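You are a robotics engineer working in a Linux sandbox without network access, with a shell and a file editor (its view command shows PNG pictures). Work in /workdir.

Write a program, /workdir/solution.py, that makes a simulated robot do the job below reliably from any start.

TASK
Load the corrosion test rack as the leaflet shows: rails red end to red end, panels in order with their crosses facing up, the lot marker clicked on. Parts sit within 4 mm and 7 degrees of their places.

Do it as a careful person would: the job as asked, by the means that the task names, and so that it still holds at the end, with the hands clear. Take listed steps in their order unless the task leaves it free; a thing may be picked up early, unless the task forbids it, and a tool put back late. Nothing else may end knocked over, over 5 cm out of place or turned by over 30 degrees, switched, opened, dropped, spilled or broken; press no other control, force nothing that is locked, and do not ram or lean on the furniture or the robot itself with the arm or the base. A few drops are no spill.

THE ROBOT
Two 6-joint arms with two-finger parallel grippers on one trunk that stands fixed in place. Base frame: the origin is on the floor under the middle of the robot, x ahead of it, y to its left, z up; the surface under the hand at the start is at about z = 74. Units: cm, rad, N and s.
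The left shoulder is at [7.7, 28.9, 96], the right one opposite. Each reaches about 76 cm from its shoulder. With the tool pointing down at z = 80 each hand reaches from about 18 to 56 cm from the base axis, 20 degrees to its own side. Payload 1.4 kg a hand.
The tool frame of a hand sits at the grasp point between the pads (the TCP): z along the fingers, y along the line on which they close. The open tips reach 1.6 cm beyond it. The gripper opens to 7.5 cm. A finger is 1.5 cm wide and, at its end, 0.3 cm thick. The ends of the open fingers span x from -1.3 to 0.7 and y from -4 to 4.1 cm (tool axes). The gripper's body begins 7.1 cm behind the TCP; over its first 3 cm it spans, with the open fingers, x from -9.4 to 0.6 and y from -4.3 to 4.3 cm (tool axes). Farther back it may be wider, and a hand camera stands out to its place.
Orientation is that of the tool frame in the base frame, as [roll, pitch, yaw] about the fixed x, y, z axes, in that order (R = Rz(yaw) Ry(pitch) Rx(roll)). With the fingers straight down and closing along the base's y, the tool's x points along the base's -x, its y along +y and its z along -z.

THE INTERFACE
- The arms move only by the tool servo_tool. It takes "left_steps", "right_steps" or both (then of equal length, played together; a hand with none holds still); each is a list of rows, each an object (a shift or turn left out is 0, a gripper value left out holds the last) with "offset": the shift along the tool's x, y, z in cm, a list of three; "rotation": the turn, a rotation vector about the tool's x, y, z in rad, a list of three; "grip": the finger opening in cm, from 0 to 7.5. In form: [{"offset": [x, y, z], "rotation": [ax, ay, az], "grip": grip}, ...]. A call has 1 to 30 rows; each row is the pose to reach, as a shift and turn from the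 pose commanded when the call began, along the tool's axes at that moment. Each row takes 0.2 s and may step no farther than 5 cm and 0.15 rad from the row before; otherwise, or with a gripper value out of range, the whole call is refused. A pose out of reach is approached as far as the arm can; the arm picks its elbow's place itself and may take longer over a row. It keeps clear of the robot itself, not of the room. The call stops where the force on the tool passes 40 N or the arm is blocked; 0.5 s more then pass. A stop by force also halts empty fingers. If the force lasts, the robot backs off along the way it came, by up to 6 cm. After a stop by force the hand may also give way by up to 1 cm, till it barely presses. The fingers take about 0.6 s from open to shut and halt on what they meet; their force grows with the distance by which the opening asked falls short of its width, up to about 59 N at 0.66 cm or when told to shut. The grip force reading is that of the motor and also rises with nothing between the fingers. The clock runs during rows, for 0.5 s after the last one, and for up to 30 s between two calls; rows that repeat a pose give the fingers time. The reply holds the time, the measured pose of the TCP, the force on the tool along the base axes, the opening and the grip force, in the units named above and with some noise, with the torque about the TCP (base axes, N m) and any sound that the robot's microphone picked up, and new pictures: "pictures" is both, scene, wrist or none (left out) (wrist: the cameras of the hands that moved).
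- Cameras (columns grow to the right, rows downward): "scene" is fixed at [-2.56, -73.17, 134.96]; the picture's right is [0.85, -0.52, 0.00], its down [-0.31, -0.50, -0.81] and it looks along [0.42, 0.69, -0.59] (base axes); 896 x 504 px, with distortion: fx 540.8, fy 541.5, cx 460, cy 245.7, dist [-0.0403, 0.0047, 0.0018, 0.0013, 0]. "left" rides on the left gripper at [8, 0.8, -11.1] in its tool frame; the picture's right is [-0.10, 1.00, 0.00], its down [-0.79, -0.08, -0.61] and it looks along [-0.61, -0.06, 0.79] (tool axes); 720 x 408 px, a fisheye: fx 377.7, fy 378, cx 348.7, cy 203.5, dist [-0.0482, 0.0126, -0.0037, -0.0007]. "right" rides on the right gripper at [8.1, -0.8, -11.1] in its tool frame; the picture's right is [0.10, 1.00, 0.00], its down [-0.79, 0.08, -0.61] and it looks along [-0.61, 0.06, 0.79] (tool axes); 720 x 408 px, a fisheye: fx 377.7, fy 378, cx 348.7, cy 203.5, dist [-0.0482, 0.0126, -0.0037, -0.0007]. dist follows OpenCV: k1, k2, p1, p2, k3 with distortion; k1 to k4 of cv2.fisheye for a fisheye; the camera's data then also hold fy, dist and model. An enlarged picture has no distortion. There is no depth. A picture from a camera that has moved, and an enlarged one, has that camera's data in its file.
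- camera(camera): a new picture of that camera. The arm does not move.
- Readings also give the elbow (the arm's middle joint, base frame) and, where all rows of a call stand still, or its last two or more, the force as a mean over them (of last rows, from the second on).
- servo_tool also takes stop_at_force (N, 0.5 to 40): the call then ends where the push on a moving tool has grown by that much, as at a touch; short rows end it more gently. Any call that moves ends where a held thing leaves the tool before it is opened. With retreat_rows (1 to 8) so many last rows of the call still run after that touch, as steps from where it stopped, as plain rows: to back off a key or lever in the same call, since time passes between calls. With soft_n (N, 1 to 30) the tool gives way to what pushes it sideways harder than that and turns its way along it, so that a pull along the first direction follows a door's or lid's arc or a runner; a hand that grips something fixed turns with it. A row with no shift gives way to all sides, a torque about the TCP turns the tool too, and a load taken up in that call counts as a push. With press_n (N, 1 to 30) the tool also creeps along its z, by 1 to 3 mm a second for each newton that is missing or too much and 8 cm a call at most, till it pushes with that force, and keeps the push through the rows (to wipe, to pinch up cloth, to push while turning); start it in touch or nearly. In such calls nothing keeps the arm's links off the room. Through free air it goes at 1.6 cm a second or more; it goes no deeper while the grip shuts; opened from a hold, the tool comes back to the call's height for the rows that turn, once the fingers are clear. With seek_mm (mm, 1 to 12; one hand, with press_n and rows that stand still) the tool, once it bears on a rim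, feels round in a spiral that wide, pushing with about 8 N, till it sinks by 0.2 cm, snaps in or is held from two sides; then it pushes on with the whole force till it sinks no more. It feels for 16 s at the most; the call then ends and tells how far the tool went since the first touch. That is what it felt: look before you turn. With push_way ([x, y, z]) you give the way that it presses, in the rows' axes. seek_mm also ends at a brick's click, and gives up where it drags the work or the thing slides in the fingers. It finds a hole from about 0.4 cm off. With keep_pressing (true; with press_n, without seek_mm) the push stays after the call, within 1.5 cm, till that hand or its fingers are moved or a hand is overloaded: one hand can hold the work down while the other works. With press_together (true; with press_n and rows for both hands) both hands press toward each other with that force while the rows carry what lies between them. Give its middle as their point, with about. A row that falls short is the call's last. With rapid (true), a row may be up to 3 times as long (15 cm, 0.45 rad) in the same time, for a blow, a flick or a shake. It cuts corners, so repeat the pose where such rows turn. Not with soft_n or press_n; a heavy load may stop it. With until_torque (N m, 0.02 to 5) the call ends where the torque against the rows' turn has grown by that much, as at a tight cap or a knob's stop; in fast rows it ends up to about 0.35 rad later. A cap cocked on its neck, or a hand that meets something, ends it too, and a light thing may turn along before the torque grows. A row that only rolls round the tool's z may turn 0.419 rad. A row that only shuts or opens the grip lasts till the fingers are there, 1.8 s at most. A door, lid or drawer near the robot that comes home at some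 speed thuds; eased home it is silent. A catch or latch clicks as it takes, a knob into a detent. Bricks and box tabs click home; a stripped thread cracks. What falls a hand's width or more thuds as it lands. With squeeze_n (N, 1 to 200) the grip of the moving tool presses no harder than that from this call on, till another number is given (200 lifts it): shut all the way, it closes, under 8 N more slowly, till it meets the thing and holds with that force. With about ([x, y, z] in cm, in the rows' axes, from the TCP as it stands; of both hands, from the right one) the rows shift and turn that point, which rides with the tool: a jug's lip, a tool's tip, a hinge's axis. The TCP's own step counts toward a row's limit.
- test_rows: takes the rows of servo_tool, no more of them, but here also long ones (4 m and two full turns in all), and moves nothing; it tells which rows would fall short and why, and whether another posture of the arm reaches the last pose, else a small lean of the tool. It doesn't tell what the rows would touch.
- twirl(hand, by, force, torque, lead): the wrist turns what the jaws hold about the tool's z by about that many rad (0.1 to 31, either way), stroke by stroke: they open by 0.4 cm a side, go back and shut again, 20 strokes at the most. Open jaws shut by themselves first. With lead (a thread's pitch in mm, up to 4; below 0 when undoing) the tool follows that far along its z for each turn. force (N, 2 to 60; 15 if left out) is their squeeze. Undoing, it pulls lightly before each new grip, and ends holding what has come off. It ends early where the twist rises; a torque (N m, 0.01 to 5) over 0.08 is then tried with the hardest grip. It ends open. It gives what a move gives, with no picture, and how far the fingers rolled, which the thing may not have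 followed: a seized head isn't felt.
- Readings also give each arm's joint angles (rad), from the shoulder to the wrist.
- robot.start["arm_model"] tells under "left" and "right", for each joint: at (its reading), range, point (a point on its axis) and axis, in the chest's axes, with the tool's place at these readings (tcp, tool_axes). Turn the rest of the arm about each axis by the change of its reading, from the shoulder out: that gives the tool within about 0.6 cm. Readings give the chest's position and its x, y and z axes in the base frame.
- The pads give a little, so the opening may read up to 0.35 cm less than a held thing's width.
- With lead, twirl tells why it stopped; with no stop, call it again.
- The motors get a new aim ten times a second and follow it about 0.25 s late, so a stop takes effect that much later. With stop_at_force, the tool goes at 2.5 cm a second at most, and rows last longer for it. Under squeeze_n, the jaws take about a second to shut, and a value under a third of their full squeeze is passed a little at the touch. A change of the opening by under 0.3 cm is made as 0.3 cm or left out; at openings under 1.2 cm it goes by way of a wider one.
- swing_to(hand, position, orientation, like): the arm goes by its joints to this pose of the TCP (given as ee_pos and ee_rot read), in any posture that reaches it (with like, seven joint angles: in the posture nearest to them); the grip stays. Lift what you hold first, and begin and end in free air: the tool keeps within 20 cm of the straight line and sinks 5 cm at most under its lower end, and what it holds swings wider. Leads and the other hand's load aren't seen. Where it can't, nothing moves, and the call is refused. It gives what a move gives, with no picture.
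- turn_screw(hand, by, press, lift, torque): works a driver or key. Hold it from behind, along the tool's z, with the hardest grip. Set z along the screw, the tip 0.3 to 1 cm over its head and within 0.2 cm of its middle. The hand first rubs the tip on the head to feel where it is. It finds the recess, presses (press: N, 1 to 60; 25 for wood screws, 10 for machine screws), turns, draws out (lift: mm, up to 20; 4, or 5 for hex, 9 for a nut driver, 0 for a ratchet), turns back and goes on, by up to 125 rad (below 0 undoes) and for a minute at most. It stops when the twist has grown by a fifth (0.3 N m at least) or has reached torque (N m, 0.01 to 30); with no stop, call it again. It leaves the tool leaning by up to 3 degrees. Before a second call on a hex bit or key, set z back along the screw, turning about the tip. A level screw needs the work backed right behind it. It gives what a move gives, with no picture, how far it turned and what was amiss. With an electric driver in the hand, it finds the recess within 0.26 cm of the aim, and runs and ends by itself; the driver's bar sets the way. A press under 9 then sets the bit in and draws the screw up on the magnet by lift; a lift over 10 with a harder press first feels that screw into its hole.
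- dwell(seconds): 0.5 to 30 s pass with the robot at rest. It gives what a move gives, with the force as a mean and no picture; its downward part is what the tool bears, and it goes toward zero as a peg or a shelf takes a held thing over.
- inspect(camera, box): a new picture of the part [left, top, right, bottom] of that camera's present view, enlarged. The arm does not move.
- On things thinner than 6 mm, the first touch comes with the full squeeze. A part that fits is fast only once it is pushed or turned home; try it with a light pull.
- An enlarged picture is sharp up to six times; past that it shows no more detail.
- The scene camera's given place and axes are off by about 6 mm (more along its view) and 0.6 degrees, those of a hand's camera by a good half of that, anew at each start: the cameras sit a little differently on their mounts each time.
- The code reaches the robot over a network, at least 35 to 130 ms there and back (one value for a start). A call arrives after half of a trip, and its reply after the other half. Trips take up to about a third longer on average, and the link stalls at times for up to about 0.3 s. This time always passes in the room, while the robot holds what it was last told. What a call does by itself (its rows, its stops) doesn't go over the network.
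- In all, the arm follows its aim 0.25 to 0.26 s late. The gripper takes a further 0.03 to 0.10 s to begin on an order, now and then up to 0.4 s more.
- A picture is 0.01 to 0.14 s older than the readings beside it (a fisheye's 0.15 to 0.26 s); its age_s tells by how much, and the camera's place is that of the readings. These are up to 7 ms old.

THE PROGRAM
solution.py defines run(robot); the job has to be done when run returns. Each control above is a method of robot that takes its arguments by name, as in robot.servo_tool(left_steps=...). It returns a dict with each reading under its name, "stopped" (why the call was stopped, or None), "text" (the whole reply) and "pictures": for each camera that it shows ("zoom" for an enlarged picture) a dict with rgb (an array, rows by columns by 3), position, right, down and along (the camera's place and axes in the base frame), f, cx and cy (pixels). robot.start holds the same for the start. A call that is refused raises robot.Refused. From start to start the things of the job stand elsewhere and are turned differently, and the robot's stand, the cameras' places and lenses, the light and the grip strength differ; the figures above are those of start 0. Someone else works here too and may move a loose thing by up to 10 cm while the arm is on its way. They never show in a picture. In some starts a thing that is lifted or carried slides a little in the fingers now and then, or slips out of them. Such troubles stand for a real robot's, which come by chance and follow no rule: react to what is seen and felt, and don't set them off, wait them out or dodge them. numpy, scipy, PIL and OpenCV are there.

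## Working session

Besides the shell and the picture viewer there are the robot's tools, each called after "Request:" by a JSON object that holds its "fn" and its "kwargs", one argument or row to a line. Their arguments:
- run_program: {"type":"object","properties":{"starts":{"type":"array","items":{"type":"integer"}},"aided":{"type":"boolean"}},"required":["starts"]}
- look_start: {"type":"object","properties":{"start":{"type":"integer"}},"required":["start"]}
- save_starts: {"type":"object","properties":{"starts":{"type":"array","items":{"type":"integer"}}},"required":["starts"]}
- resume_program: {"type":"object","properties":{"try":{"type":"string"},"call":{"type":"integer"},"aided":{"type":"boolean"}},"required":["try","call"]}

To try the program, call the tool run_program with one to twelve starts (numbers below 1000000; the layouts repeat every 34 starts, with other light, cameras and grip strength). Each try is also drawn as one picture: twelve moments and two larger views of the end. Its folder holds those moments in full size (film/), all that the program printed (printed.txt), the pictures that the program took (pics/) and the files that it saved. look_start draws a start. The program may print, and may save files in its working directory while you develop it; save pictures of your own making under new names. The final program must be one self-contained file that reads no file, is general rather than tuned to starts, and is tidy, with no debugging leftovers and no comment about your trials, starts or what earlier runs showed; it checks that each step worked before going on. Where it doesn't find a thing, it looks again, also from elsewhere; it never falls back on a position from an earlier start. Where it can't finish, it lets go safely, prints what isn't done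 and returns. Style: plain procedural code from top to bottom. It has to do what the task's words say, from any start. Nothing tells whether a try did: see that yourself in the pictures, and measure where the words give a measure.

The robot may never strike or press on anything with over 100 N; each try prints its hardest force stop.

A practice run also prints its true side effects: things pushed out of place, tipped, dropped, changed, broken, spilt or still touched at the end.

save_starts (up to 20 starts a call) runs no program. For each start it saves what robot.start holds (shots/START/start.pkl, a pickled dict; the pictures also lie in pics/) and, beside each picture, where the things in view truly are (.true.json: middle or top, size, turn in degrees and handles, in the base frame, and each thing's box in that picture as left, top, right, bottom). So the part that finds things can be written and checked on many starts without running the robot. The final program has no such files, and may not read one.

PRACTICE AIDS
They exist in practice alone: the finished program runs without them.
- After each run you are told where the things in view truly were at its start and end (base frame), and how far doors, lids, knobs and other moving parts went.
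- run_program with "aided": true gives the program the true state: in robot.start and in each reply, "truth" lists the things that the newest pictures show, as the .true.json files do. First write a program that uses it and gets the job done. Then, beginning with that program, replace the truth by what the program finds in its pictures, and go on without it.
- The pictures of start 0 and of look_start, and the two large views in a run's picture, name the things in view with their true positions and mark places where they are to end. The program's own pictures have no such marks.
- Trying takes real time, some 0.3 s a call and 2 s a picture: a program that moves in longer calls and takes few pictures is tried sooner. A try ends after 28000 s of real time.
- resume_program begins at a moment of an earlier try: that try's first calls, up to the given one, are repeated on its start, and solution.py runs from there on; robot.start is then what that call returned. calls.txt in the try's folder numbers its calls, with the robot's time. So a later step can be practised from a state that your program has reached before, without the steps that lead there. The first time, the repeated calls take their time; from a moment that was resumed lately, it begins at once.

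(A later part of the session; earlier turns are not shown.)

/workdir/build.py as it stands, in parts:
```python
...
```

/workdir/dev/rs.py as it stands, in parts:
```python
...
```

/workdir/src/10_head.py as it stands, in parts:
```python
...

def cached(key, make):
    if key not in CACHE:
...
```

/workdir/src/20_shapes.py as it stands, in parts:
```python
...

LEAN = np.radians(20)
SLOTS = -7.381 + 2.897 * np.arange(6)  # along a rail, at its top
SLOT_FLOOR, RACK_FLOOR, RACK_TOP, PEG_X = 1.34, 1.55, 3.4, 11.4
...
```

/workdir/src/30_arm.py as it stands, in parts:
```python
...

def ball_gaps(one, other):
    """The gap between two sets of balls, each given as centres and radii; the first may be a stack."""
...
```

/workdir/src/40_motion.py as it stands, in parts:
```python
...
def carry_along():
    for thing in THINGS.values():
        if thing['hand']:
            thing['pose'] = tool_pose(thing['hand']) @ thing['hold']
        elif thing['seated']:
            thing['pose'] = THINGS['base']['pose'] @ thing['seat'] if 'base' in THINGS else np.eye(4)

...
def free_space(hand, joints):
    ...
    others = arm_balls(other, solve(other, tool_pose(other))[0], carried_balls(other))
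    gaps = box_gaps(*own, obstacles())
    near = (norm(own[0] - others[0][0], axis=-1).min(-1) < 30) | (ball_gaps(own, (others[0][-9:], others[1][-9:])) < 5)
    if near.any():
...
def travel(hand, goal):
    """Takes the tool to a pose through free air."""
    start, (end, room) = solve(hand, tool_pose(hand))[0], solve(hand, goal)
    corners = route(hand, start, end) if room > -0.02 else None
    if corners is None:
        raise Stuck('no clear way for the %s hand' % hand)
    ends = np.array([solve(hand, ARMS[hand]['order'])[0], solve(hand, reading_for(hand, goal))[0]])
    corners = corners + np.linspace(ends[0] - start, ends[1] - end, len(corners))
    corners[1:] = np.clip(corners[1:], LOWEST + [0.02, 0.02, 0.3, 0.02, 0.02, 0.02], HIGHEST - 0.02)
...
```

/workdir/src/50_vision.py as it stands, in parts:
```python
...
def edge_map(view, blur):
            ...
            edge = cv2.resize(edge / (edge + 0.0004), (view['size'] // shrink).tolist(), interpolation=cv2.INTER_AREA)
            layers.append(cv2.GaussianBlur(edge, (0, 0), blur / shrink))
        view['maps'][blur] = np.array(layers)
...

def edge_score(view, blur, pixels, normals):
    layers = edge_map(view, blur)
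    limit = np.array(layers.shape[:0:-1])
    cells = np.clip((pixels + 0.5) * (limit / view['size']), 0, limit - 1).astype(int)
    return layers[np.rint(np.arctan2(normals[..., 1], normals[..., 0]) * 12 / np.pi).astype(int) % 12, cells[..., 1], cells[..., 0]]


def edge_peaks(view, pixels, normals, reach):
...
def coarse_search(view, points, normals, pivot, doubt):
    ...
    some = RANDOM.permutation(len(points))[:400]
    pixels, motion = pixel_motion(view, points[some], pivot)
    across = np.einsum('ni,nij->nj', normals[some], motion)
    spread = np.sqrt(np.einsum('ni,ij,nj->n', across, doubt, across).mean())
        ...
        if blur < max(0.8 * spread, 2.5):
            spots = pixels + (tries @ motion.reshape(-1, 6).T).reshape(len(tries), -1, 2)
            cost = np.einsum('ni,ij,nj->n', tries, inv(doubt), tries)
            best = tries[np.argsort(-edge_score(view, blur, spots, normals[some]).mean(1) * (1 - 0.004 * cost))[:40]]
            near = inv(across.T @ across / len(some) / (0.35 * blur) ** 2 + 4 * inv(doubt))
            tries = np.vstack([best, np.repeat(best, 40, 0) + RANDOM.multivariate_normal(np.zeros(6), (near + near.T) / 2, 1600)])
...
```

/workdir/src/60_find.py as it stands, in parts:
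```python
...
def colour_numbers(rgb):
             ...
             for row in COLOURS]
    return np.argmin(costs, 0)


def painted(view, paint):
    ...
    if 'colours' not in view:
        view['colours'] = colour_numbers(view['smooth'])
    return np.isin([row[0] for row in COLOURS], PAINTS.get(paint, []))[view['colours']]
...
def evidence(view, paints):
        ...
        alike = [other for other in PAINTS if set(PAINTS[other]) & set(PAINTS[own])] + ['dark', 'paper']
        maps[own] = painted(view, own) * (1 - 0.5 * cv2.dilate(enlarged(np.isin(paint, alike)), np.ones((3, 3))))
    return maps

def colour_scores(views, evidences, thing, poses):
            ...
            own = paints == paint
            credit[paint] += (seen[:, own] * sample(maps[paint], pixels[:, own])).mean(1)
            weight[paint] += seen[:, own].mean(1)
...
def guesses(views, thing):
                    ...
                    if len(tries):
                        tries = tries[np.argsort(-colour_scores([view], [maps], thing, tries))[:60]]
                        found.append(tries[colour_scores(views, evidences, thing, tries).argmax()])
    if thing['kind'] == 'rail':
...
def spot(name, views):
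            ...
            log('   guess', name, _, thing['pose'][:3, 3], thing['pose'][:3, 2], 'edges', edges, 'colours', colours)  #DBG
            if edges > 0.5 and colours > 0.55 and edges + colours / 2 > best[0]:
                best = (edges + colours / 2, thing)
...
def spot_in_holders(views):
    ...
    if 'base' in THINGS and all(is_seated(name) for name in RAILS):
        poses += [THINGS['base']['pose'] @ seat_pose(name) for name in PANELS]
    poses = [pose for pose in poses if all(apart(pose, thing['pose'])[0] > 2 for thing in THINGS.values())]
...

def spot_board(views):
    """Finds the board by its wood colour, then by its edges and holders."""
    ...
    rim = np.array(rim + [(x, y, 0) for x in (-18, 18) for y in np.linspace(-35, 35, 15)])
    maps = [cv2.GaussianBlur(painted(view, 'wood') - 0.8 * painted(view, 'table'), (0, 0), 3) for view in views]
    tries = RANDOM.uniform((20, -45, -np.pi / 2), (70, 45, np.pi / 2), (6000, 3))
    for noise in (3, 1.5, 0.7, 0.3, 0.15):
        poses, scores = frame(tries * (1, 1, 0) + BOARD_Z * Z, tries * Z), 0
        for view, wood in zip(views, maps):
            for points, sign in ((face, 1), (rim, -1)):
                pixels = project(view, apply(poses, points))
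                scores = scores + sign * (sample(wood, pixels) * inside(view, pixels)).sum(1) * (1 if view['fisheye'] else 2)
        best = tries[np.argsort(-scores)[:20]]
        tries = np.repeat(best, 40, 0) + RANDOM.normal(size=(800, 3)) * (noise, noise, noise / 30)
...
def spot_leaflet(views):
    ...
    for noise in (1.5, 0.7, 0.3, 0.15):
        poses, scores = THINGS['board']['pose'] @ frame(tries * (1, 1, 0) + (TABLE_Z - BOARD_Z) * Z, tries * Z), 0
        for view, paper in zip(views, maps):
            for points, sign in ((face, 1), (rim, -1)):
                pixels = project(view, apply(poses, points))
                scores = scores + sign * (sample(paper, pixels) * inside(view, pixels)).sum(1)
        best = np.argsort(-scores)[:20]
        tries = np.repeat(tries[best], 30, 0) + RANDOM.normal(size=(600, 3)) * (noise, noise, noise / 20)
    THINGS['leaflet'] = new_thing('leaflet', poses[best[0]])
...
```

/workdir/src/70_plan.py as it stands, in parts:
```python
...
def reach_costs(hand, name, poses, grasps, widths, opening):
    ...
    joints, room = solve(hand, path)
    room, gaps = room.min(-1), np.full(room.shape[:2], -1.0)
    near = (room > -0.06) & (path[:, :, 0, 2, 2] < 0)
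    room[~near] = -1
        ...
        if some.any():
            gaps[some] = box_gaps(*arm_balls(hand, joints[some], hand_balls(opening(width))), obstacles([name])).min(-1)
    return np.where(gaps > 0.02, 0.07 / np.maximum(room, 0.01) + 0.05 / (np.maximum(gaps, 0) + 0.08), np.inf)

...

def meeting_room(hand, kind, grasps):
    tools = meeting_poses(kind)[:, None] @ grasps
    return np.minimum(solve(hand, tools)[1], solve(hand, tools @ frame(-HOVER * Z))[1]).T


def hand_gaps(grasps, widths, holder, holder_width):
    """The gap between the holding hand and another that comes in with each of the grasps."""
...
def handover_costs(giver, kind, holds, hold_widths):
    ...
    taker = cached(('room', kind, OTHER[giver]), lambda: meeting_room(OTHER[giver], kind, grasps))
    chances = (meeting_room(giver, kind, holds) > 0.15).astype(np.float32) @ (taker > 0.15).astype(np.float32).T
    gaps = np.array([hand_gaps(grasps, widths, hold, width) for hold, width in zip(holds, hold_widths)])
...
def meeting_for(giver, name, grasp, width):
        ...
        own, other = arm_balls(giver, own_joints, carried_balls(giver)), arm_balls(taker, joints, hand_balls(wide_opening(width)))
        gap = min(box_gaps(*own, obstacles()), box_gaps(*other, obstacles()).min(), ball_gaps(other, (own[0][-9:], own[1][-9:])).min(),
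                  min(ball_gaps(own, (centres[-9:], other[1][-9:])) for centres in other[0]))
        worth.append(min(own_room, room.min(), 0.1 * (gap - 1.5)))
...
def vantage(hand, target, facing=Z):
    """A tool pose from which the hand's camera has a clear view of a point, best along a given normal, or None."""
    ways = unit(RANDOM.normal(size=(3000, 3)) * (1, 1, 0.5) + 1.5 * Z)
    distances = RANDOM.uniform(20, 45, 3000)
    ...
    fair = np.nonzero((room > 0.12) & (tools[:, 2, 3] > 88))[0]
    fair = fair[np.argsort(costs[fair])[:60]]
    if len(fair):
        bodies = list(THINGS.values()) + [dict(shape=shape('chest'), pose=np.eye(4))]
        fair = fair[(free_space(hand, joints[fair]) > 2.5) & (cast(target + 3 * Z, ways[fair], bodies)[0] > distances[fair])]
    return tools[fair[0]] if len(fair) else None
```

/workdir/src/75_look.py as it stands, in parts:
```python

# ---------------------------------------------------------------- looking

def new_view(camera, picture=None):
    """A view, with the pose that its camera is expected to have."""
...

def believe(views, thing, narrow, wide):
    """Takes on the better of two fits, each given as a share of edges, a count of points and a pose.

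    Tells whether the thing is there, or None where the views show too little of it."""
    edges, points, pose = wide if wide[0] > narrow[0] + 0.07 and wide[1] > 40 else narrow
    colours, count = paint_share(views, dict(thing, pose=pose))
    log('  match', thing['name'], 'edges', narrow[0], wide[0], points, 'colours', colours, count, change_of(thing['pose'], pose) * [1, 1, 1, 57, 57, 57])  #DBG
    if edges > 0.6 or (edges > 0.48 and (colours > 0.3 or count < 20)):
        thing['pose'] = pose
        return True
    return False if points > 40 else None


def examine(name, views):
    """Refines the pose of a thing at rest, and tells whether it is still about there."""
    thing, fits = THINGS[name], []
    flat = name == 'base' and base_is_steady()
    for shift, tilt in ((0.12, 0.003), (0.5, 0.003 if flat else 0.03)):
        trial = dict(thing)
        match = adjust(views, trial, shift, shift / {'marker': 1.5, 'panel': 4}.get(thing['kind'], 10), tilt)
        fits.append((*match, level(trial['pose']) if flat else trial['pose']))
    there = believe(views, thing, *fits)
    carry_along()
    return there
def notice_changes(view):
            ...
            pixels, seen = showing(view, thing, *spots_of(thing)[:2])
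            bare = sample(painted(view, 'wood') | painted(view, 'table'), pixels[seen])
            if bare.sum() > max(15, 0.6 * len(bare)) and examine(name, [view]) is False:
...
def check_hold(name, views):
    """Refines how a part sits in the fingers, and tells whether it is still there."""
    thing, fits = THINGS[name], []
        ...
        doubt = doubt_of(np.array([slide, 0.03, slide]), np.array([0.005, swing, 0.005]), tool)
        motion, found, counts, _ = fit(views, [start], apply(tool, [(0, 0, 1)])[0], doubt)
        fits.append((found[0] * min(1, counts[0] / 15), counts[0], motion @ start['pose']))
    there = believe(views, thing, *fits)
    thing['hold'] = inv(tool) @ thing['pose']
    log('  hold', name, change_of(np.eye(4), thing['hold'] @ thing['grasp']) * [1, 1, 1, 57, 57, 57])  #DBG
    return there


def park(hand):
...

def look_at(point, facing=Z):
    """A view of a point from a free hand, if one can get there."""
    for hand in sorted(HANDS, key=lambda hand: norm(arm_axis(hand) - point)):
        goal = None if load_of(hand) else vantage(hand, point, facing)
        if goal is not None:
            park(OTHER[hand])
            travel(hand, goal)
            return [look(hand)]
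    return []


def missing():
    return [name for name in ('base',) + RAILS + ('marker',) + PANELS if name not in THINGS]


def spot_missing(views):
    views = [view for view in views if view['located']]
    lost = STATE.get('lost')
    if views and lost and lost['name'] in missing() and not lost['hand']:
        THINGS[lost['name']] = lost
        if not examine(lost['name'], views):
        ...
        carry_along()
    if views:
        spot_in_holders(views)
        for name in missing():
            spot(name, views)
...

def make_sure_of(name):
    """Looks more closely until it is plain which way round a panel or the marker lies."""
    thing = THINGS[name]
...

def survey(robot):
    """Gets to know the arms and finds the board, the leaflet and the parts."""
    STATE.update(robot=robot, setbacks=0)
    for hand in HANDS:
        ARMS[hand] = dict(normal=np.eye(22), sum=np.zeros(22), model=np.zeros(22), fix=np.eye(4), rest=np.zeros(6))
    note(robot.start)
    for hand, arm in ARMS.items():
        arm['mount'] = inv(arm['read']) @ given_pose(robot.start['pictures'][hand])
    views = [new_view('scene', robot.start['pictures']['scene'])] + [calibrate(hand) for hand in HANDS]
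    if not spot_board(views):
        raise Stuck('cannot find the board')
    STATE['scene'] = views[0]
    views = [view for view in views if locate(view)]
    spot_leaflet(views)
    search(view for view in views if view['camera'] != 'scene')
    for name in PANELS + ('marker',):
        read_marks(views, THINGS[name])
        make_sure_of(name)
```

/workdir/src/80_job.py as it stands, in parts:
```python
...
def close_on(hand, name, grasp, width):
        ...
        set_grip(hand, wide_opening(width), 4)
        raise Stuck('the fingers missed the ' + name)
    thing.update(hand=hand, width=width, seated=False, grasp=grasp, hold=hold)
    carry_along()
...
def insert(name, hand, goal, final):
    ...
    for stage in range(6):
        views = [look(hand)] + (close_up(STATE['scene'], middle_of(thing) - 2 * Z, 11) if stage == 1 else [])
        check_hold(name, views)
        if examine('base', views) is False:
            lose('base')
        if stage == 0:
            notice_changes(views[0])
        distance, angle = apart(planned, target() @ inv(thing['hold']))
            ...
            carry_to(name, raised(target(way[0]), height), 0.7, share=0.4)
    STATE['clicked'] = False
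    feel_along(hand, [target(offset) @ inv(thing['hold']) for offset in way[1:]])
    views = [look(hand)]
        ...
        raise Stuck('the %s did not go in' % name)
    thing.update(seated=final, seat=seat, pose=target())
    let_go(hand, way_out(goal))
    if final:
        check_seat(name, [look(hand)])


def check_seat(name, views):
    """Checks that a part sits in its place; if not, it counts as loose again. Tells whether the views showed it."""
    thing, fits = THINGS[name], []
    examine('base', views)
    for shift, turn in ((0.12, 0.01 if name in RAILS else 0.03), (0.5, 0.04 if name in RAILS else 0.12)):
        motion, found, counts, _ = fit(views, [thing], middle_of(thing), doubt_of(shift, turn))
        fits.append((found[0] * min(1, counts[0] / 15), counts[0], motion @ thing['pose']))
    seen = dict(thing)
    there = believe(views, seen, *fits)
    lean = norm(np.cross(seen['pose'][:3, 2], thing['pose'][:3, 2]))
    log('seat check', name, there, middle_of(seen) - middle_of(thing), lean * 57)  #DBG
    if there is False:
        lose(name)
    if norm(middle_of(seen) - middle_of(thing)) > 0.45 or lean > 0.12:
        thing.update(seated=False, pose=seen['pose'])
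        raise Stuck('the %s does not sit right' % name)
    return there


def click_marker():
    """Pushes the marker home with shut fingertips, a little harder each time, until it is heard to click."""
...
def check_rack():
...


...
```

View /workdir/my/m.png

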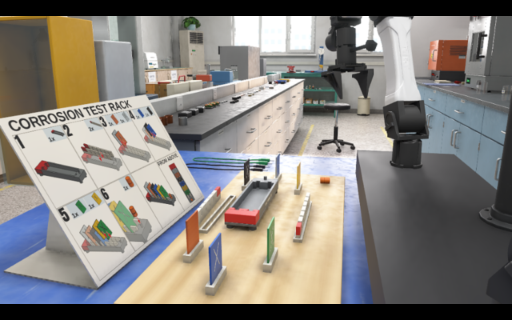

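```bash
cd /workdir && cat > dev/x20.py <<'EOF'
def run(robot):
    print(robot.start['text'])
    restore(robot,'016_start7',5); note(robot.start)
    h='right'
    q=solve(h,ARMS[h]['read'])[0]; print(q, forward(h,q)[1])
    for j in range(6):
        for d in (-.3,.3):
            qq=q.copy(); rows=[]
            for k in range(10):
                qq[j]+=d/10; st=inv(ARMS[h]['read'])@forward(h,qq)[0]
                rows.append(dict(offset=st[:3,3].tolist(),rotation=turn_of(st).tolist()))
            r=robot.test_rows(right_steps=rows); print(j,d,r['text'][:230].replace('\n',' '))
    print({k:v for k,v in r.items() if k!='text'})
EOF
python3 build.py dbg dev/rs.py dev/x20.py
```

```text
1971 lines
```

Request:
{"fn": "resume_program", "kwargs": {
  "try": "016_start7",
  "call": 17
}}

```text
start 7: the program ran to its end; ended at 119 s after 12 calls; force stops 0; side effects: none; picture: runs/017_start7/film.png
truly, at the start (base frame, cm): panel rack base middle [39.8, -24.0, 77.4], turned -92.0 degrees; slotted rail middle [27.9, -18.7, 76.7], turned -91.0 degrees; slotted rail middle [49.8, -18.9, 76.7], turned 91.0 degrees; zinc plated test panel middle [37.9, -45.9, 78.9], turned 179.0 degrees; copper plated test panel middle [45.8, -0.1, 78.9], turned -1.0 degrees; black oxide test panel middle [45.1, -38.1, 78.9], turned 179.0 degrees; blue painted test panel middle [39.0, 8.1, 78.9], turned 179.0 degrees; yellow painted test panel middle [31.1, -37.8, 78.9], turned -1.0 degrees; green painted test panel middle [31.8, 0.2, 78.9], turned 179.0 degrees; lot marker middle [24.4, -45.7, 76.1], turned -124.0 degrees; corrosion test kit board middle [35.4, -18.9, 75.3], turned -91.0 degrees; red banana plug middle [45.2, 19.5, 74.6], turned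 -90.0 degrees; red banana plug middle [45.2, 23.5, 74.6], turned -90.0 degrees; leaflet middle [65.4, -9.8, 87.3], turned -94.0 degrees; yellow banana plug middle [45.2, 28.0, 74.6], turned -90.0 degrees; black banana plug middle [45.2, -57.5, 74.6], turned -90.0 degrees
truly, at the end (base frame, cm): panel rack base middle [39.8, -24.0, 77.4], turned -92.0 degrees; slotted rail middle [27.9, -18.7, 76.7], turned -91.0 degrees; slotted rail middle [49.8, -18.9, 76.7], turned 91.0 degrees; zinc plated test panel middle [37.9, -45.9, 78.9], turned 179.0 degrees; copper plated test panel middle [45.8, -0.1, 78.9], turned -1.0 degrees; black oxide test panel middle [45.1, -38.1, 78.9], turned 179.0 degrees; blue painted test panel middle [39.0, 8.1, 78.9], turned 179.0 degrees; yellow painted test panel middle [31.1, -37.8, 78.9], turned -1.0 degrees; green painted test panel middle [31.8, 0.2, 78.9], turned 179.0 degrees; lot marker middle [24.4, -45.7, 76.1], turned -124.0 degrees; corrosion test kit board middle [35.4, -18.9, 75.3], turned -91.0 degrees; black banana plug middle [45.2, -57.5, 74.6], turned -90.0 degrees; black banana plug middle [45.2, -61.5, 74.6], turned -90.0 degrees; green banana plug middle [45.2, -66.0, 74.6], turned -90.0 degrees; green banana plug middle [45.2, -70.0, 74.6], turned -90.0 degrees
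0], [0.0, 0.0, 1.0]]
[-0.65 -0.58  2.55  0.7   1.37 -0.27] (array([  7.59, -31.21,  96.  ]), array([ -3.98, -22.41, 118.03]), array([ 15.84, -37.49, 114.08]), array([ 18.5 , -39.51, 107.49]), array([-0.71,  0.54, -0.45]))
0 -0.3 right hand would fall short: row 3, 4, 5, 6, 7, 8, 9, 10 (row 3: the arm would meet the robot's body; short by 0.6 cm and 0.035 rad; no clear posture reaches the last pose from here; it does with the tool turned by [-0.017, 0.244,
0 0.3 right hand would fall short: row 4, 5, 6, 7, 8, 9, 10 (row 4: the arm would meet the robot's body; short by 0.5 cm and 0.017 rad; no clear posture reaches the last pose from here; it does with the tool turned by [-0.157, 0.192, -0
1 -0.3 right hand would fall short: row 4, 5, 6, 7, 8, 9, 10 (row 4: the arm would meet the robot's body; short by 0.5 cm and 0.035 rad; no clear posture reaches the last pose from here; it does with the tool turned by [-0.07, 0.209, -0.
1 0.3 right hand would fall short: row 4, 5, 6, 7, 8, 9, 10 (row 4: the arm would meet the robot's body; short by 0.5 cm and 0.035 rad; no clear posture reaches the last pose from here; it does with the tool turned by [-0.105, 0.244, -0
2 -0.3 every row is in reach
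2 0.3 right hand would fall short: row 1, 2, 3, 4, 5, 6, 7, 8, 9, 10 (row 1: the arm would meet the robot's body; short by 1.2 cm and 0.035 rad; no clear posture reaches the last pose from here)
3 -0.3 every row is in reach
3 0.3 right hand would fall short: row 1, 2, 3, 4, 5, 6, 7, 8, 9, 10 (row 1: the arm would meet the robot's body; short by 0.7 cm and 0.035 rad; no clear posture reaches the last pose from here; it does with the tool turned by [0.227, 0
4 -0.3 right hand would fall short: row 1, 2, 3, 4, 5, 6, 7, 8, 9, 10 (row 1: the arm would meet the robot's body; short by 0.3 cm and 0.017 rad; no clear posture reaches the last pose from here; it does with the tool turned by [-0.122, 
4 0.3 every row is in reach
5 -0.3 every row is in reach
5 0.3 right hand would fall short: row 2, 3, 4, 5, 6, 7, 8, 9, 10 (row 2: the arm would meet the robot's body; short by 0.3 cm and 0.052 rad; no clear posture reaches the last pose from here; it does with the tool turned by [-0.035, 0.2
{'stopped': None, 'right hand would fall short': "row 2, 3, 4, 5, 6, 7, 8, 9, 10 (row 2: the arm would meet the robot's body; short by 0.3 cm and 0.052 rad; no clear posture reaches the last pose from here; it does with the tool turned by [-0.035, 0.262, -0.052] rad about the base axes)", 'pictures': {}}
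```

```bash
cd /workdir && cat > dev/t12.py <<'EOF'
exec(open('/workdir/dev/lib.py').read())
h='right';q=np.array([-0.65,-0.58,2.55,0.7,1.37,-0.27])
tool,(sh,el,wr,hub,_)=forward(h,q);b=hand_balls(7.5);c=apply(tool,b[:,:3])
def seg(a,b_):
    t=np.clip((c-a)@(b_-a)/((b_-a)@(b_-a)),0,1);d=norm(c-a-t[:,None]*(b_-a),axis=1)-b[:,3];k=d.argmin();return d[k],t[k],b[k],c[k]
print(seg(arm_axis(h)-10*Z,arm_axis(h)));print(seg(sh,el));print(tool)
EOF
python3 dev/t12.py
```

```text
(np.float64(4.551170911160469), np.float64(1.0), array([  8.8,   0. , -12.1,   2.8]), array([  9.88, -36.14,  97.13]))
(np.float64(2.7520569735614613), np.float64(0.0), array([  8.8,   0. , -12.1,   2.8]), array([  9.88, -36.14,  97.13]))
[[ -0.82   0.31   0.48  22.86]
 [  0.3    0.95  -0.11 -40.09]
 [ -0.49   0.05  -0.87  90.84]
 [  0.     0.     0.     1.  ]]
```

```bash
cd /workdir && cat > dev/p4.py <<'EOF'
exec(open('/workdir/dev/ed.py').read())
# memory
sub('50',"""            layers.append(cv2.GaussianBlur(edge, (0, 0), blur / shrink))""","""            layers.append(cv2.convertScaleAbs(cv2.GaussianBlur(edge, (0, 0), blur / shrink), alpha=255))""")
func('50','edge_score','''
def edge_score(view, blur, pixels, normals):
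    layers = edge_map(view, blur)
    limit = np.array(layers.shape[:0:-1], np.float32)
    cells = np.clip((pixels + 0.5) * (limit / view['size']).astype(np.float32), 0, limit - 1).astype(np.int16)
    return layers[np.rint(np.arctan2(normals[..., 1], normals[..., 0]) * 12 / np.pi).astype(int) % 12, cells[..., 1], cells[..., 0]]
''')
sub('50',"""            spots = pixels + (tries @ motion.reshape(-1, 6).T).reshape(len(tries), -1, 2)
            cost = np.einsum('ni,ij,nj->n', tries, inv(doubt), tries)
            best = tries[np.argsort(-edge_score(view, blur, spots, normals[some]).mean(1) * (1 - 0.004 * cost))[:40]]
""","""            scores = in_parts(lambda part: edge_score(view, blur, pixels + np.tensordot(part, motion, (1, 2)), normals[some]).mean(1),
                              tries.astype(np.float32))
            best = tries[np.argsort(-scores * (1 - 0.004 * np.einsum('ni,ij,nj->n', tries, inv(doubt), tries)))[:40]]
""")
sub('50',"""    pixels, motion = pixel_motion(view, points[some], pivot)
""","""    pixels, motion = (values.astype(np.float32) for values in pixel_motion(view, points[some], pivot))
""")
sub('10',"""def cached(key, make):""","""def in_parts(work, stack, size=400):
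    \"\"\"Works through a long stack part by part, which takes little memory.\"\"\"
    return np.concatenate([work(stack[first:first + size]) for first in range(0, len(stack), size)])


def cached(key, make):""")
sub('60',"""    return np.argmin(costs, 0)
""","""    return np.argmin(costs, 0).astype(np.uint8)
""")
sub('60',"view['colours'] = colour_numbers(view['smooth'])","view['colours'] = in_parts(colour_numbers, view['smooth'], 60)")
sub('60',"""        maps[own] = painted(view, own) * (1 - 0.5 * cv2.dilate(enlarged(np.isin(paint, alike)), np.ones((3, 3))))
""","""        maps[own] = painted(view, own) * (1 - 0.5 * cv2.dilate(enlarged(np.isin(paint, alike)), np.ones((3, 3)))).astype(np.float16)
""")
sub('60',"""                        tries = tries[np.argsort(-colour_scores([view], [maps], thing, tries))[:60]]
""","""                        tries = tries[np.argsort(-in_parts(lambda part: colour_scores([view], [maps], thing, part), tries))[:60]]
""")
sub('60',"(seen[:, own] * sample(maps[paint], pixels[:, own])).mean(1)","(seen[:, own] * sample(maps[paint], pixels[:, own])).mean(1, dtype=float)")
sub('60',"""def spot_board(views):""","""def outline_scores(views, maps, face, rim, poses):
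    \"\"\"How well each pose has a face on the colour that the maps show, and the rim around it off that colour.\"\"\"
    scores = 0
    for view, colour in zip(views, maps):
        for points, sign in ((face, 1), (rim, -1)):
            pixels = project(view, apply(poses, points))
            scores = scores + sign * (sample(colour, pixels) * inside(view, pixels)).sum(1)
    return scores


def spot_board(views):""")
sub('60',"""(0, 0), 3) for view in views]
    tries = RANDOM.uniform((20, -45""","""(0, 0), 3) * (2 - view['fisheye']) for view in views]
    tries = RANDOM.uniform((20, -45""")
sub('60',"""        poses, scores = frame(tries * (1, 1, 0) + BOARD_Z * Z, tries * Z), 0
        for view, wood in zip(views, maps):
            for points, sign in ((face, 1), (rim, -1)):
                pixels = project(view, apply(poses, points))
                scores = scores + sign * (sample(wood, pixels) * inside(view, pixels)).sum(1) * (1 if view['fisheye'] else 2)
""","""        scores = in_parts(lambda part: outline_scores(views, maps, face, rim, part), frame(tries * (1, 1, 0) + BOARD_Z * Z, tries * Z))
""")
sub('60',"""        poses, scores = THINGS['board']['pose'] @ frame(tries * (1, 1, 0) + (TABLE_Z - BOARD_Z) * Z, tries * Z), 0
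        for view, paper in zip(views, maps):
            for points, sign in ((face, 1), (rim, -1)):
                pixels = project(view, apply(poses, points))
                scores = scores + sign * (sample(paper, pixels) * inside(view, pixels)).sum(1)
        best = np.argsort(-scores)[:20]
""","""        poses = THINGS['board']['pose'] @ frame(tries * (1, 1, 0) + (TABLE_Z - BOARD_Z) * Z, tries * Z)
        best = np.argsort(-in_parts(lambda part: outline_scores(views, maps, face, rim, part), poses))[:20]
""")
func('70','meeting_room','''
def meeting_room(hand, kind, grasps):
    """For each grasp, the meeting poses that a hand reaches with room to spare."""
    tools = grasps @ frame([[[0, 0, 0]], [-HOVER * Z]])
    return in_parts(lambda poses: solve(hand, poses[:, None, None] @ tools)[1].min(1) > 0.15, meeting_poses(kind), 50).T.astype(np.float32)
''')
sub('70',"(meeting_room(giver, kind, holds) > 0.15).astype(np.float32) @ (taker > 0.15).astype(np.float32).T","meeting_room(giver, kind, holds) @ taker.T")
sub('70',"""            gaps[some] = box_gaps(*arm_balls(hand, joints[some], hand_balls(opening(width))), obstacles([name])).min(-1)
""","""            gaps[some] = in_parts(lambda part: arm_gaps(hand, part, hand_balls(opening(width)), boxes).min(-1), joints[some])
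""")
sub('70',"""    room, gaps = room.min(-1), np.full(room.shape[:2], -1.0)
""","""    room, gaps, boxes = room.min(-1), np.full(room.shape[:2], -1.0), obstacles([name])
""")
# self clearance
sub('30',"""def ball_gaps(one, other):""","""def arm_gaps(hand, joints, balls, boxes):
    \"\"\"The gap between an arm and the boxes, or between its hand and its own shoulder if that is less.\"\"\"
    centres, radii = arm_balls(hand, joints, balls)
    gaps = box_gaps(centres, radii, boxes)
    for own in (arm_axis(hand) - 5 * Z, arm_axis(hand) + Z, (centres[..., -9:-8, :] + arm_axis(hand)) / 2, centres[..., -9:-8, :]):
        gaps = np.minimum(gaps, (norm(centres[..., :-9, :] - np.float32(own), axis=-1) - radii[:-9]).min(-1) - 6)
    return gaps


def ball_gaps(one, other):""")
sub('40',"    gaps = box_gaps(*own, obstacles())\n","    gaps = arm_gaps(hand, joints, carried_balls(hand), obstacles())\n")
sub('40',"""    start, (end, room) = solve(hand, tool_pose(hand))[0], solve(hand, goal)
    corners = route(hand, start, end) if room > -0.02 else None
    if corners is None:
        raise Stuck('no clear way for the %s hand' % hand)
    ends = np.array([solve(hand, ARMS[hand]['order'])[0], solve(hand, reading_for(hand, goal))[0]])
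""","""    start, end = solve(hand, np.array([tool_pose(hand), goal]))[0]
    ends, room = solve(hand, np.array([ARMS[hand]['order'], reading_for(hand, goal)]))
    corners = route(hand, start, end) if room[1] > -0.02 else None
    if corners is None:
        raise Stuck('no clear way for the %s hand' % hand)
""")
sub('70',"""        gap = min(box_gaps(*own, obstacles()), box_gaps(*other, obstacles()).min(), ball_gaps(other, (own[0][-9:], own[1][-9:])).min(),
""","""        gap = min(arm_gaps(giver, own_joints, carried_balls(giver), obstacles()),
                  arm_gaps(taker, joints, hand_balls(wide_opening(width)), obstacles()).min(),
                  ball_gaps(other, (own[0][-9:], own[1][-9:])).min(),
""")
# a thing cannot lie where another is
sub('60',"""            if edges > 0.5 and colours > 0.55 and edges + colours / 2 > best[0]:""",
"""            taken = any(norm(middle_of(other) - middle_of(thing)) < 0.7 for other in THINGS.values() if other['kind'] == thing['kind'])
            if edges > 0.5 and colours > 0.55 and edges + colours / 2 > best[0] and not taken:""")
sub('80',"""        raise Stuck('the fingers missed the ' + name)
""","""        if thing['hand']:
            raise Stuck('the fingers missed the ' + name)
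        lose(name, 'the fingers missed the %s')
""")
sub('75',"bare = sample(painted(view, 'wood') | painted(view, 'table'), pixels[seen])","bare = sample(painted(view, 'wood') | painted(view, 'table') & (name != 'blue'), pixels[seen])")
# click flag
sub('80',"""    STATE['clicked'] = False
    feel_along""","""    STATE['clicked'] = STATE['clicked'] and name != 'marker'
    feel_along""")
# fits
func('75','believe','''
def believe(views, thing, narrow, wide):
    """Takes on the better of two fits, each given as a share of edges, a count of points and a pose.

    Tells whether the thing is there, or None where the views show too little of it."""
    edges, points, pose = narrow
    if wide[0] > edges + 0.07 and wide[1] > 40:
        shown = sum(len(visible_edges(view, [dict(thing, pose=wide[2])])[0]) for view in views)
        before = sum(len(visible_edges(view, [thing])[0]) for view in views)
        if (wide[0] - 0.3) * min(shown / max(before, 1), 1) > edges - 0.3 + 0.07:
            edges, points, pose = wide
    colours, count = paint_share(views, dict(thing, pose=pose))
    log('  match', thing['name'], 'edges', narrow[0], wide[0], points, 'colours', colours, count, change_of(thing['pose'], pose) * [1, 1, 1, 57, 57, 57])  #DBG
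    if edges > 0.6 or (edges > 0.48 and (colours > 0.3 or count < 20)):
        thing['pose'] = pose
        return True
    return False if points > 40 else None


def spread_of(thing, doubt):
    """How far a part's corners may be off within a doubt."""
    return np.sqrt(np.trace(doubt[:3, :3]) + np.trace(doubt[3:, 3:]) * {'marker': 0.2, 'panel': 4}.get(thing['kind'], 3) ** 2)
''')
sub('75',"""        motion, found, counts, _ = fit(views, [start], apply(tool, [(0, 0, 1)])[0], doubt)
""","""        motion, found, counts, left = fit(views, [start], apply(tool, [(0, 0, 1)])[0], doubt)
""")
sub('75',"""    thing['hold'] = inv(tool) @ thing['pose']
    log('  hold', name, change_of(np.eye(4), thing['hold'] @ thing['grasp']) * [1, 1, 1, 57, 57, 57])  #DBG
    return there
""","""    thing['hold'] = inv(tool) @ thing['pose']
    log('  hold', name, change_of(np.eye(4), thing['hold'] @ thing['grasp']) * [1, 1, 1, 57, 57, 57], 'spread', spread_of(thing, left), len(views))  #DBG
    accuracy(name)  #DBG
    return bool(there) and spread_of(thing, left) < 0.15
""")
sub('75',"""Refines how a part sits in the fingers, and tells whether it is still there.""","""Refines how a part sits in the fingers, and tells whether the views showed that well.""")
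func('75','look_at','''
def look_at(point, facing=Z):
    """A view of a point from a free hand, if one can get there."""
    for hand in sorted(HANDS, key=lambda hand: norm(arm_axis(hand) - point)):
        if not load_of(hand):
            if not load_of(OTHER[hand]) and norm(tool_pose(OTHER[hand])[:3, 3] - point) < 35:
                park(OTHER[hand])
            goal = vantage(hand, point, facing)
            if goal is not None:
                travel(hand, goal)
                return [look(hand)]
    return []


def side_views(thing):
    """An enlarged view of a part, from a free hand that faces it."""
    facing = tool_pose(thing['hand'])[:3, 1] if thing['hand'] and thing['kind'] == 'rail' else thing['pose'][:3, 0]
    size = np.ptp(thing['shape']['points'], axis=0).max() / 2 + 6
    return [zoom for view in look_at(middle_of(thing), facing) if view['located'] for zoom in close_up(view, middle_of(thing) - 2 * Z, size)]
''')
sub('70',"""        bodies = list(THINGS.values()) + [dict(shape=shape('chest'), pose=np.eye(4))]
        fair = fair[(free_space(hand, joints[fair]) > 2.5) & (cast(target + 3 * Z, ways[fair], bodies)[0] > distances[fair])]
""","""        bodies = list(THINGS.values()) + [body for body in robot_bodies() if body['camera'] != hand]
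        fair = fair[(free_space(hand, joints[fair]) > 2.5) & (cast(target, ways[fair], bodies)[0] > distances[fair])]
""")
sub('70',"fair = fair[np.argsort(costs[fair])[:60]]","fair = fair[np.argsort(costs[fair])[:150]]")
sub('70',"ways = unit(RANDOM.normal(size=(3000, 3)) * (1, 1, 0.5) + 1.5 * Z)","ways = unit(RANDOM.normal(size=(3000, 3)) * (1, 1, 0.4) + 1.2 * Z)")
func('75','search','''
def search():
    """Looks for the things that are missing, from ever more places."""
    places = list(apply(THINGS['board']['pose'], LOOKOUTS))
    if 'lost' in STATE:
        near = middle_of(STATE['lost']) * (1, 1, 0) + places[0] * Z
        places = [near] + sorted(places, key=lambda place: norm(place - near))
    for hand in HANDS:
        park(hand)
    scene = look('scene')
    for place in places:
        if missing():
            log('search', missing(), place)  #DBG
            spot_missing(close_up(scene, place, 18) + look_at(place) + [scene])
    STATE['last seen'] = []
    if missing():
        raise Stuck('cannot find: ' + ', '.join(missing()))
''')
sub('75',"""def new_view(camera, picture=None):""","""LOOKOUTS = [(x, y, 3) for x, y in ((0, -22), (0, 22), (0, 0), (-14, -35), (-14, 35), (14, -25), (14, 25), (-16, 0))]  # on the board


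def new_view(camera, picture=None):""")
sub('75',"""# ---------------------------------------------------------------- looking

""","""# ---------------------------------------------------------------- looking

""")
func('75','make_sure_of','''
def make_sure_of(name, visits):
    """Looks more closely until it is plain which way round a panel or the marker lies."""
    thing = THINGS[name]
    for visit in range(visits + 1):
        if not thing['sure'] and thing['kind'] in ('panel', 'marker'):
            views = side_views(thing) if visit else close_up(STATE['scene'], middle_of(thing), 5)
            if views and (check_hold(name, views) if thing['hand'] else examine(name, views)):
                read_marks(views, thing)
''')
func('75','survey','''
def survey(robot):
    """Gets to know the arms and finds the board, the leaflet and the parts."""
    STATE.update(robot=robot, setbacks=0)
    for hand in HANDS:
        ARMS[hand] = dict(normal=np.eye(22), sum=np.zeros(22), model=np.zeros(22), fix=np.eye(4), rest=np.zeros(6))
    note(robot.start)
    for hand, arm in ARMS.items():
        arm['mount'] = inv(arm['read']) @ given_pose(robot.start['pictures'][hand])
    views = [new_view('scene', robot.start['pictures']['scene'])] + [calibrate(hand) for hand in HANDS]
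    others = [(28, 32, 103), (22, 48, 103), (32, 14, 105)]
    while not spot_board(views):
        if not others:
            raise Stuck('cannot find the board')
        x, y, z = others.pop(0)
        for hand in HANDS:
            travel(hand, frame((x, y * SIDE[hand], z), (np.pi - 0.25) * Y))
        views = [new_view(camera) for camera in ('scene',) + HANDS]
    STATE['scene'] = views[0]
    views = [view for view in views if locate(view)]
    spot_leaflet(views)
    for hand in HANDS:
        park(hand)
    views = [view for view in views if view['fisheye']] + [look('scene')]
    views += [zoom for place in apply(THINGS['board']['pose'], LOOKOUTS[:3]) for zoom in close_up(views[-1], place, 18)]
    spot_missing(views)
    for name in set(ORDER) - set(missing()):
        read_marks(views, THINGS[name])
        make_sure_of(name, 0)
''')
sub('75',"    for name in set(ORDER) - set(missing()):\n        read_marks(views, THINGS[name])\n        make_sure_of(name, 0)\n",
"    for name in ORDER:\n        if name in THINGS:\n            read_marks(views, THINGS[name])\n            make_sure_of(name, 0)\n")
sub('80',"    make_sure_of(name)\n","    make_sure_of(name, 3)\n")
sub('80',"""        views = [look(hand)] + (close_up(STATE['scene'], middle_of(thing) - 2 * Z, 11) if stage == 1 else [])
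        check_hold(name, views)
""","""        views = [look(hand)] + (close_up(STATE['scene'], middle_of(thing) - 2 * Z, 11) if stage == 1 else [])
        plain = check_hold(name, views)
        if stage == 1 and (STATE['setbacks'] or not plain):
            views += side_views(thing)
            check_hold(name, views)
""")
sub('80',"""    if final:
        check_seat(name, [look(hand)])
""","""    if final and not check_seat(name, [look(hand)] + close_up(STATE['scene'], middle_of(thing), 11)):
        check_seat(name, side_views(thing))
""")
func('80','check_seat','''
def check_seat(name, views):
    """Checks that a part sits in its place; if not, it counts as loose again. Tells whether the views showed it well."""
    thing, fits = THINGS[name], []
    if not views:
        return False
    examine('base', views)
    for shift, turn in ((0.12, 0.01 if name in RAILS else 0.03), (0.5, 0.04 if name in RAILS else 0.12)):
        motion, found, counts, left = fit(views, [thing], middle_of(thing), doubt_of(shift, turn))
        fits.append((found[0] * min(1, counts[0] / 15), counts[0], motion @ thing['pose']))
    seen = dict(thing)
    there = believe(views, seen, *fits)
    lean = norm(np.cross(seen['pose'][:3, 2], thing['pose'][:3, 2]))
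    log('seat check', name, there, middle_of(seen) - middle_of(thing), lean * 57, 'spread', spread_of(thing, left), len(views))  #DBG
    if there is False:
        lose(name)
    if norm(middle_of(seen) - middle_of(thing)) > 0.38 or lean > 0.08:
        thing.update(seated=False, pose=seen['pose'])
        raise Stuck('the %s does not sit right' % name)
    return bool(there) and spread_of(thing, left) < 0.15
''')
sub('80',"""        if views:
            check_seat(name, views)
""","""        check_seat(name, views)
""")
sub('80',"""    thing.update(seated=final, seat=seat, pose=target())
""","""    sag = frame(turn=-SAG * Y * (kind == 'panel') * np.sign(seat[0, 0]))
    thing.update(seated=final, seat=seat @ sag, pose=target(sag))
""")
sub('20',"LEAN = np.radians(20)\n","LEAN, SAG = np.radians(20), np.radians(2.3)  # of a slot, and of a panel that rests in it beyond that\n")
sub('60',"poses += [THINGS['base']['pose'] @ seat_pose(name) for name in PANELS]","poses += [THINGS['base']['pose'] @ seat_pose(name) @ frame(turn=-SAG * Y) for name in PANELS]")
EOF
python3 dev/p4.py && cat >> dev/dbg.py <<'EOF'
def accuracy(name):
    T = _LOG.get('truth')
    if not T or 'base' not in THINGS or name == 'base': return
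    t = THINGS[name]
    mid = lambda t: apply(t['pose'], [(t['shape']['points'].min(0) + t['shape']['points'].max(0)) / 2])[0]
    key = 'rail' if name in RAILS else name + ' ' if name in PANELS else name
    c = [np.array(x['centre']) for x in T if key in x['name'] and 'plug' not in x['name'] and 'lead' not in x['name']]
    b = [np.array(x['centre']) for x in T if 'rack base' in x['name']]
    if c and b:
        c = min(c, key=lambda p: norm(p - mid(t)))
        err = (mid(t) - mid(THINGS['base']) - 0.05 * Z) - (c - b[0])
        log('  ACC', name, err, 'tool', err @ tool_pose(t['hand'])[:3, :3], 'baseerr', mid(THINGS['base']) - b[0])
class _Robot:
    def __init__(self, r): self._r = r; self.start = r.start; self.Refused = r.Refused
    def __getattr__(self, k):
        def call(**a):
            r = getattr(self._r, k)(**a)
            if k == 'camera' and r.get('truth'): _LOG['truth'] = r['truth']['things'] if isinstance(r['truth'], dict) else r['truth']
            return r
        return call
_run = run
def run(robot):
    import resource
    try: _run(_Robot(robot))
    finally: log('RSS', resource.getrusage(resource.RUSAGE_SELF).ru_maxrss // 1024, 'cpu', _tm.process_time())
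EOF
python3 build.py dbg; /usr/bin/time -v python3 dev/t9.py q 1 7 26 2>&1 | egrep -v "^\s" ; python3 - <<'EOF'
import subprocess,resource
print(subprocess.run('python3 dev/t9.py q 1 7 26',shell=True,capture_output=True,text=True));print(resource.getrusage(resource.RUSAGE_CHILDREN).ru_maxrss//1024)
print(subprocess.run('python3 dev/t10.py 29 6',shell=True,capture_output=True,text=True));print(resource.getrusage(resource.RUSAGE_CHILDREN).ru_maxrss//1024)
EOF
```

```text
2029 lines
bash: line 583: /usr/bin/time: No such file or directory
CompletedProcess(args='python3 dev/t9.py q 1 7 26', returncode=0, stdout='1 [0.66, 0.37 b0.6 v3 leaf0.61 12s\n7 [0.67, 0.39 b1.1 v3 leaf0.65/0.5 11s\n26 [0.67, 0.35 b0.3 v3 leaf0.76 11s\n', stderr='')
186
CompletedProcess(args='python3 dev/t10.py 29 6', returncode=0, stdout='29 Rf0 Rt90~11>f45 Rf30 Lf0 Rf30 Lf15 Rf15 Lf15 R46 7s\n6 Rf0 Rf15 Rf30 Rf60 Rf30 Lf30 Rf15 Lf45 !!! 1s\n', stderr='')
186
```

```bash
cd /workdir && python3 - <<'EOF'
exec(open('/workdir/dev/ed.py').read())
sub('80',"""            views += side_views(thing)
            check_hold(name, views)
""","""            views += side_views(thing)
            check_hold(name, views)
            park(OTHER[hand])
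""")
EOF
python3 build.py dbg; rm -rf runs/00* runs/01[0-4]*
```

```text
2030 lines
```

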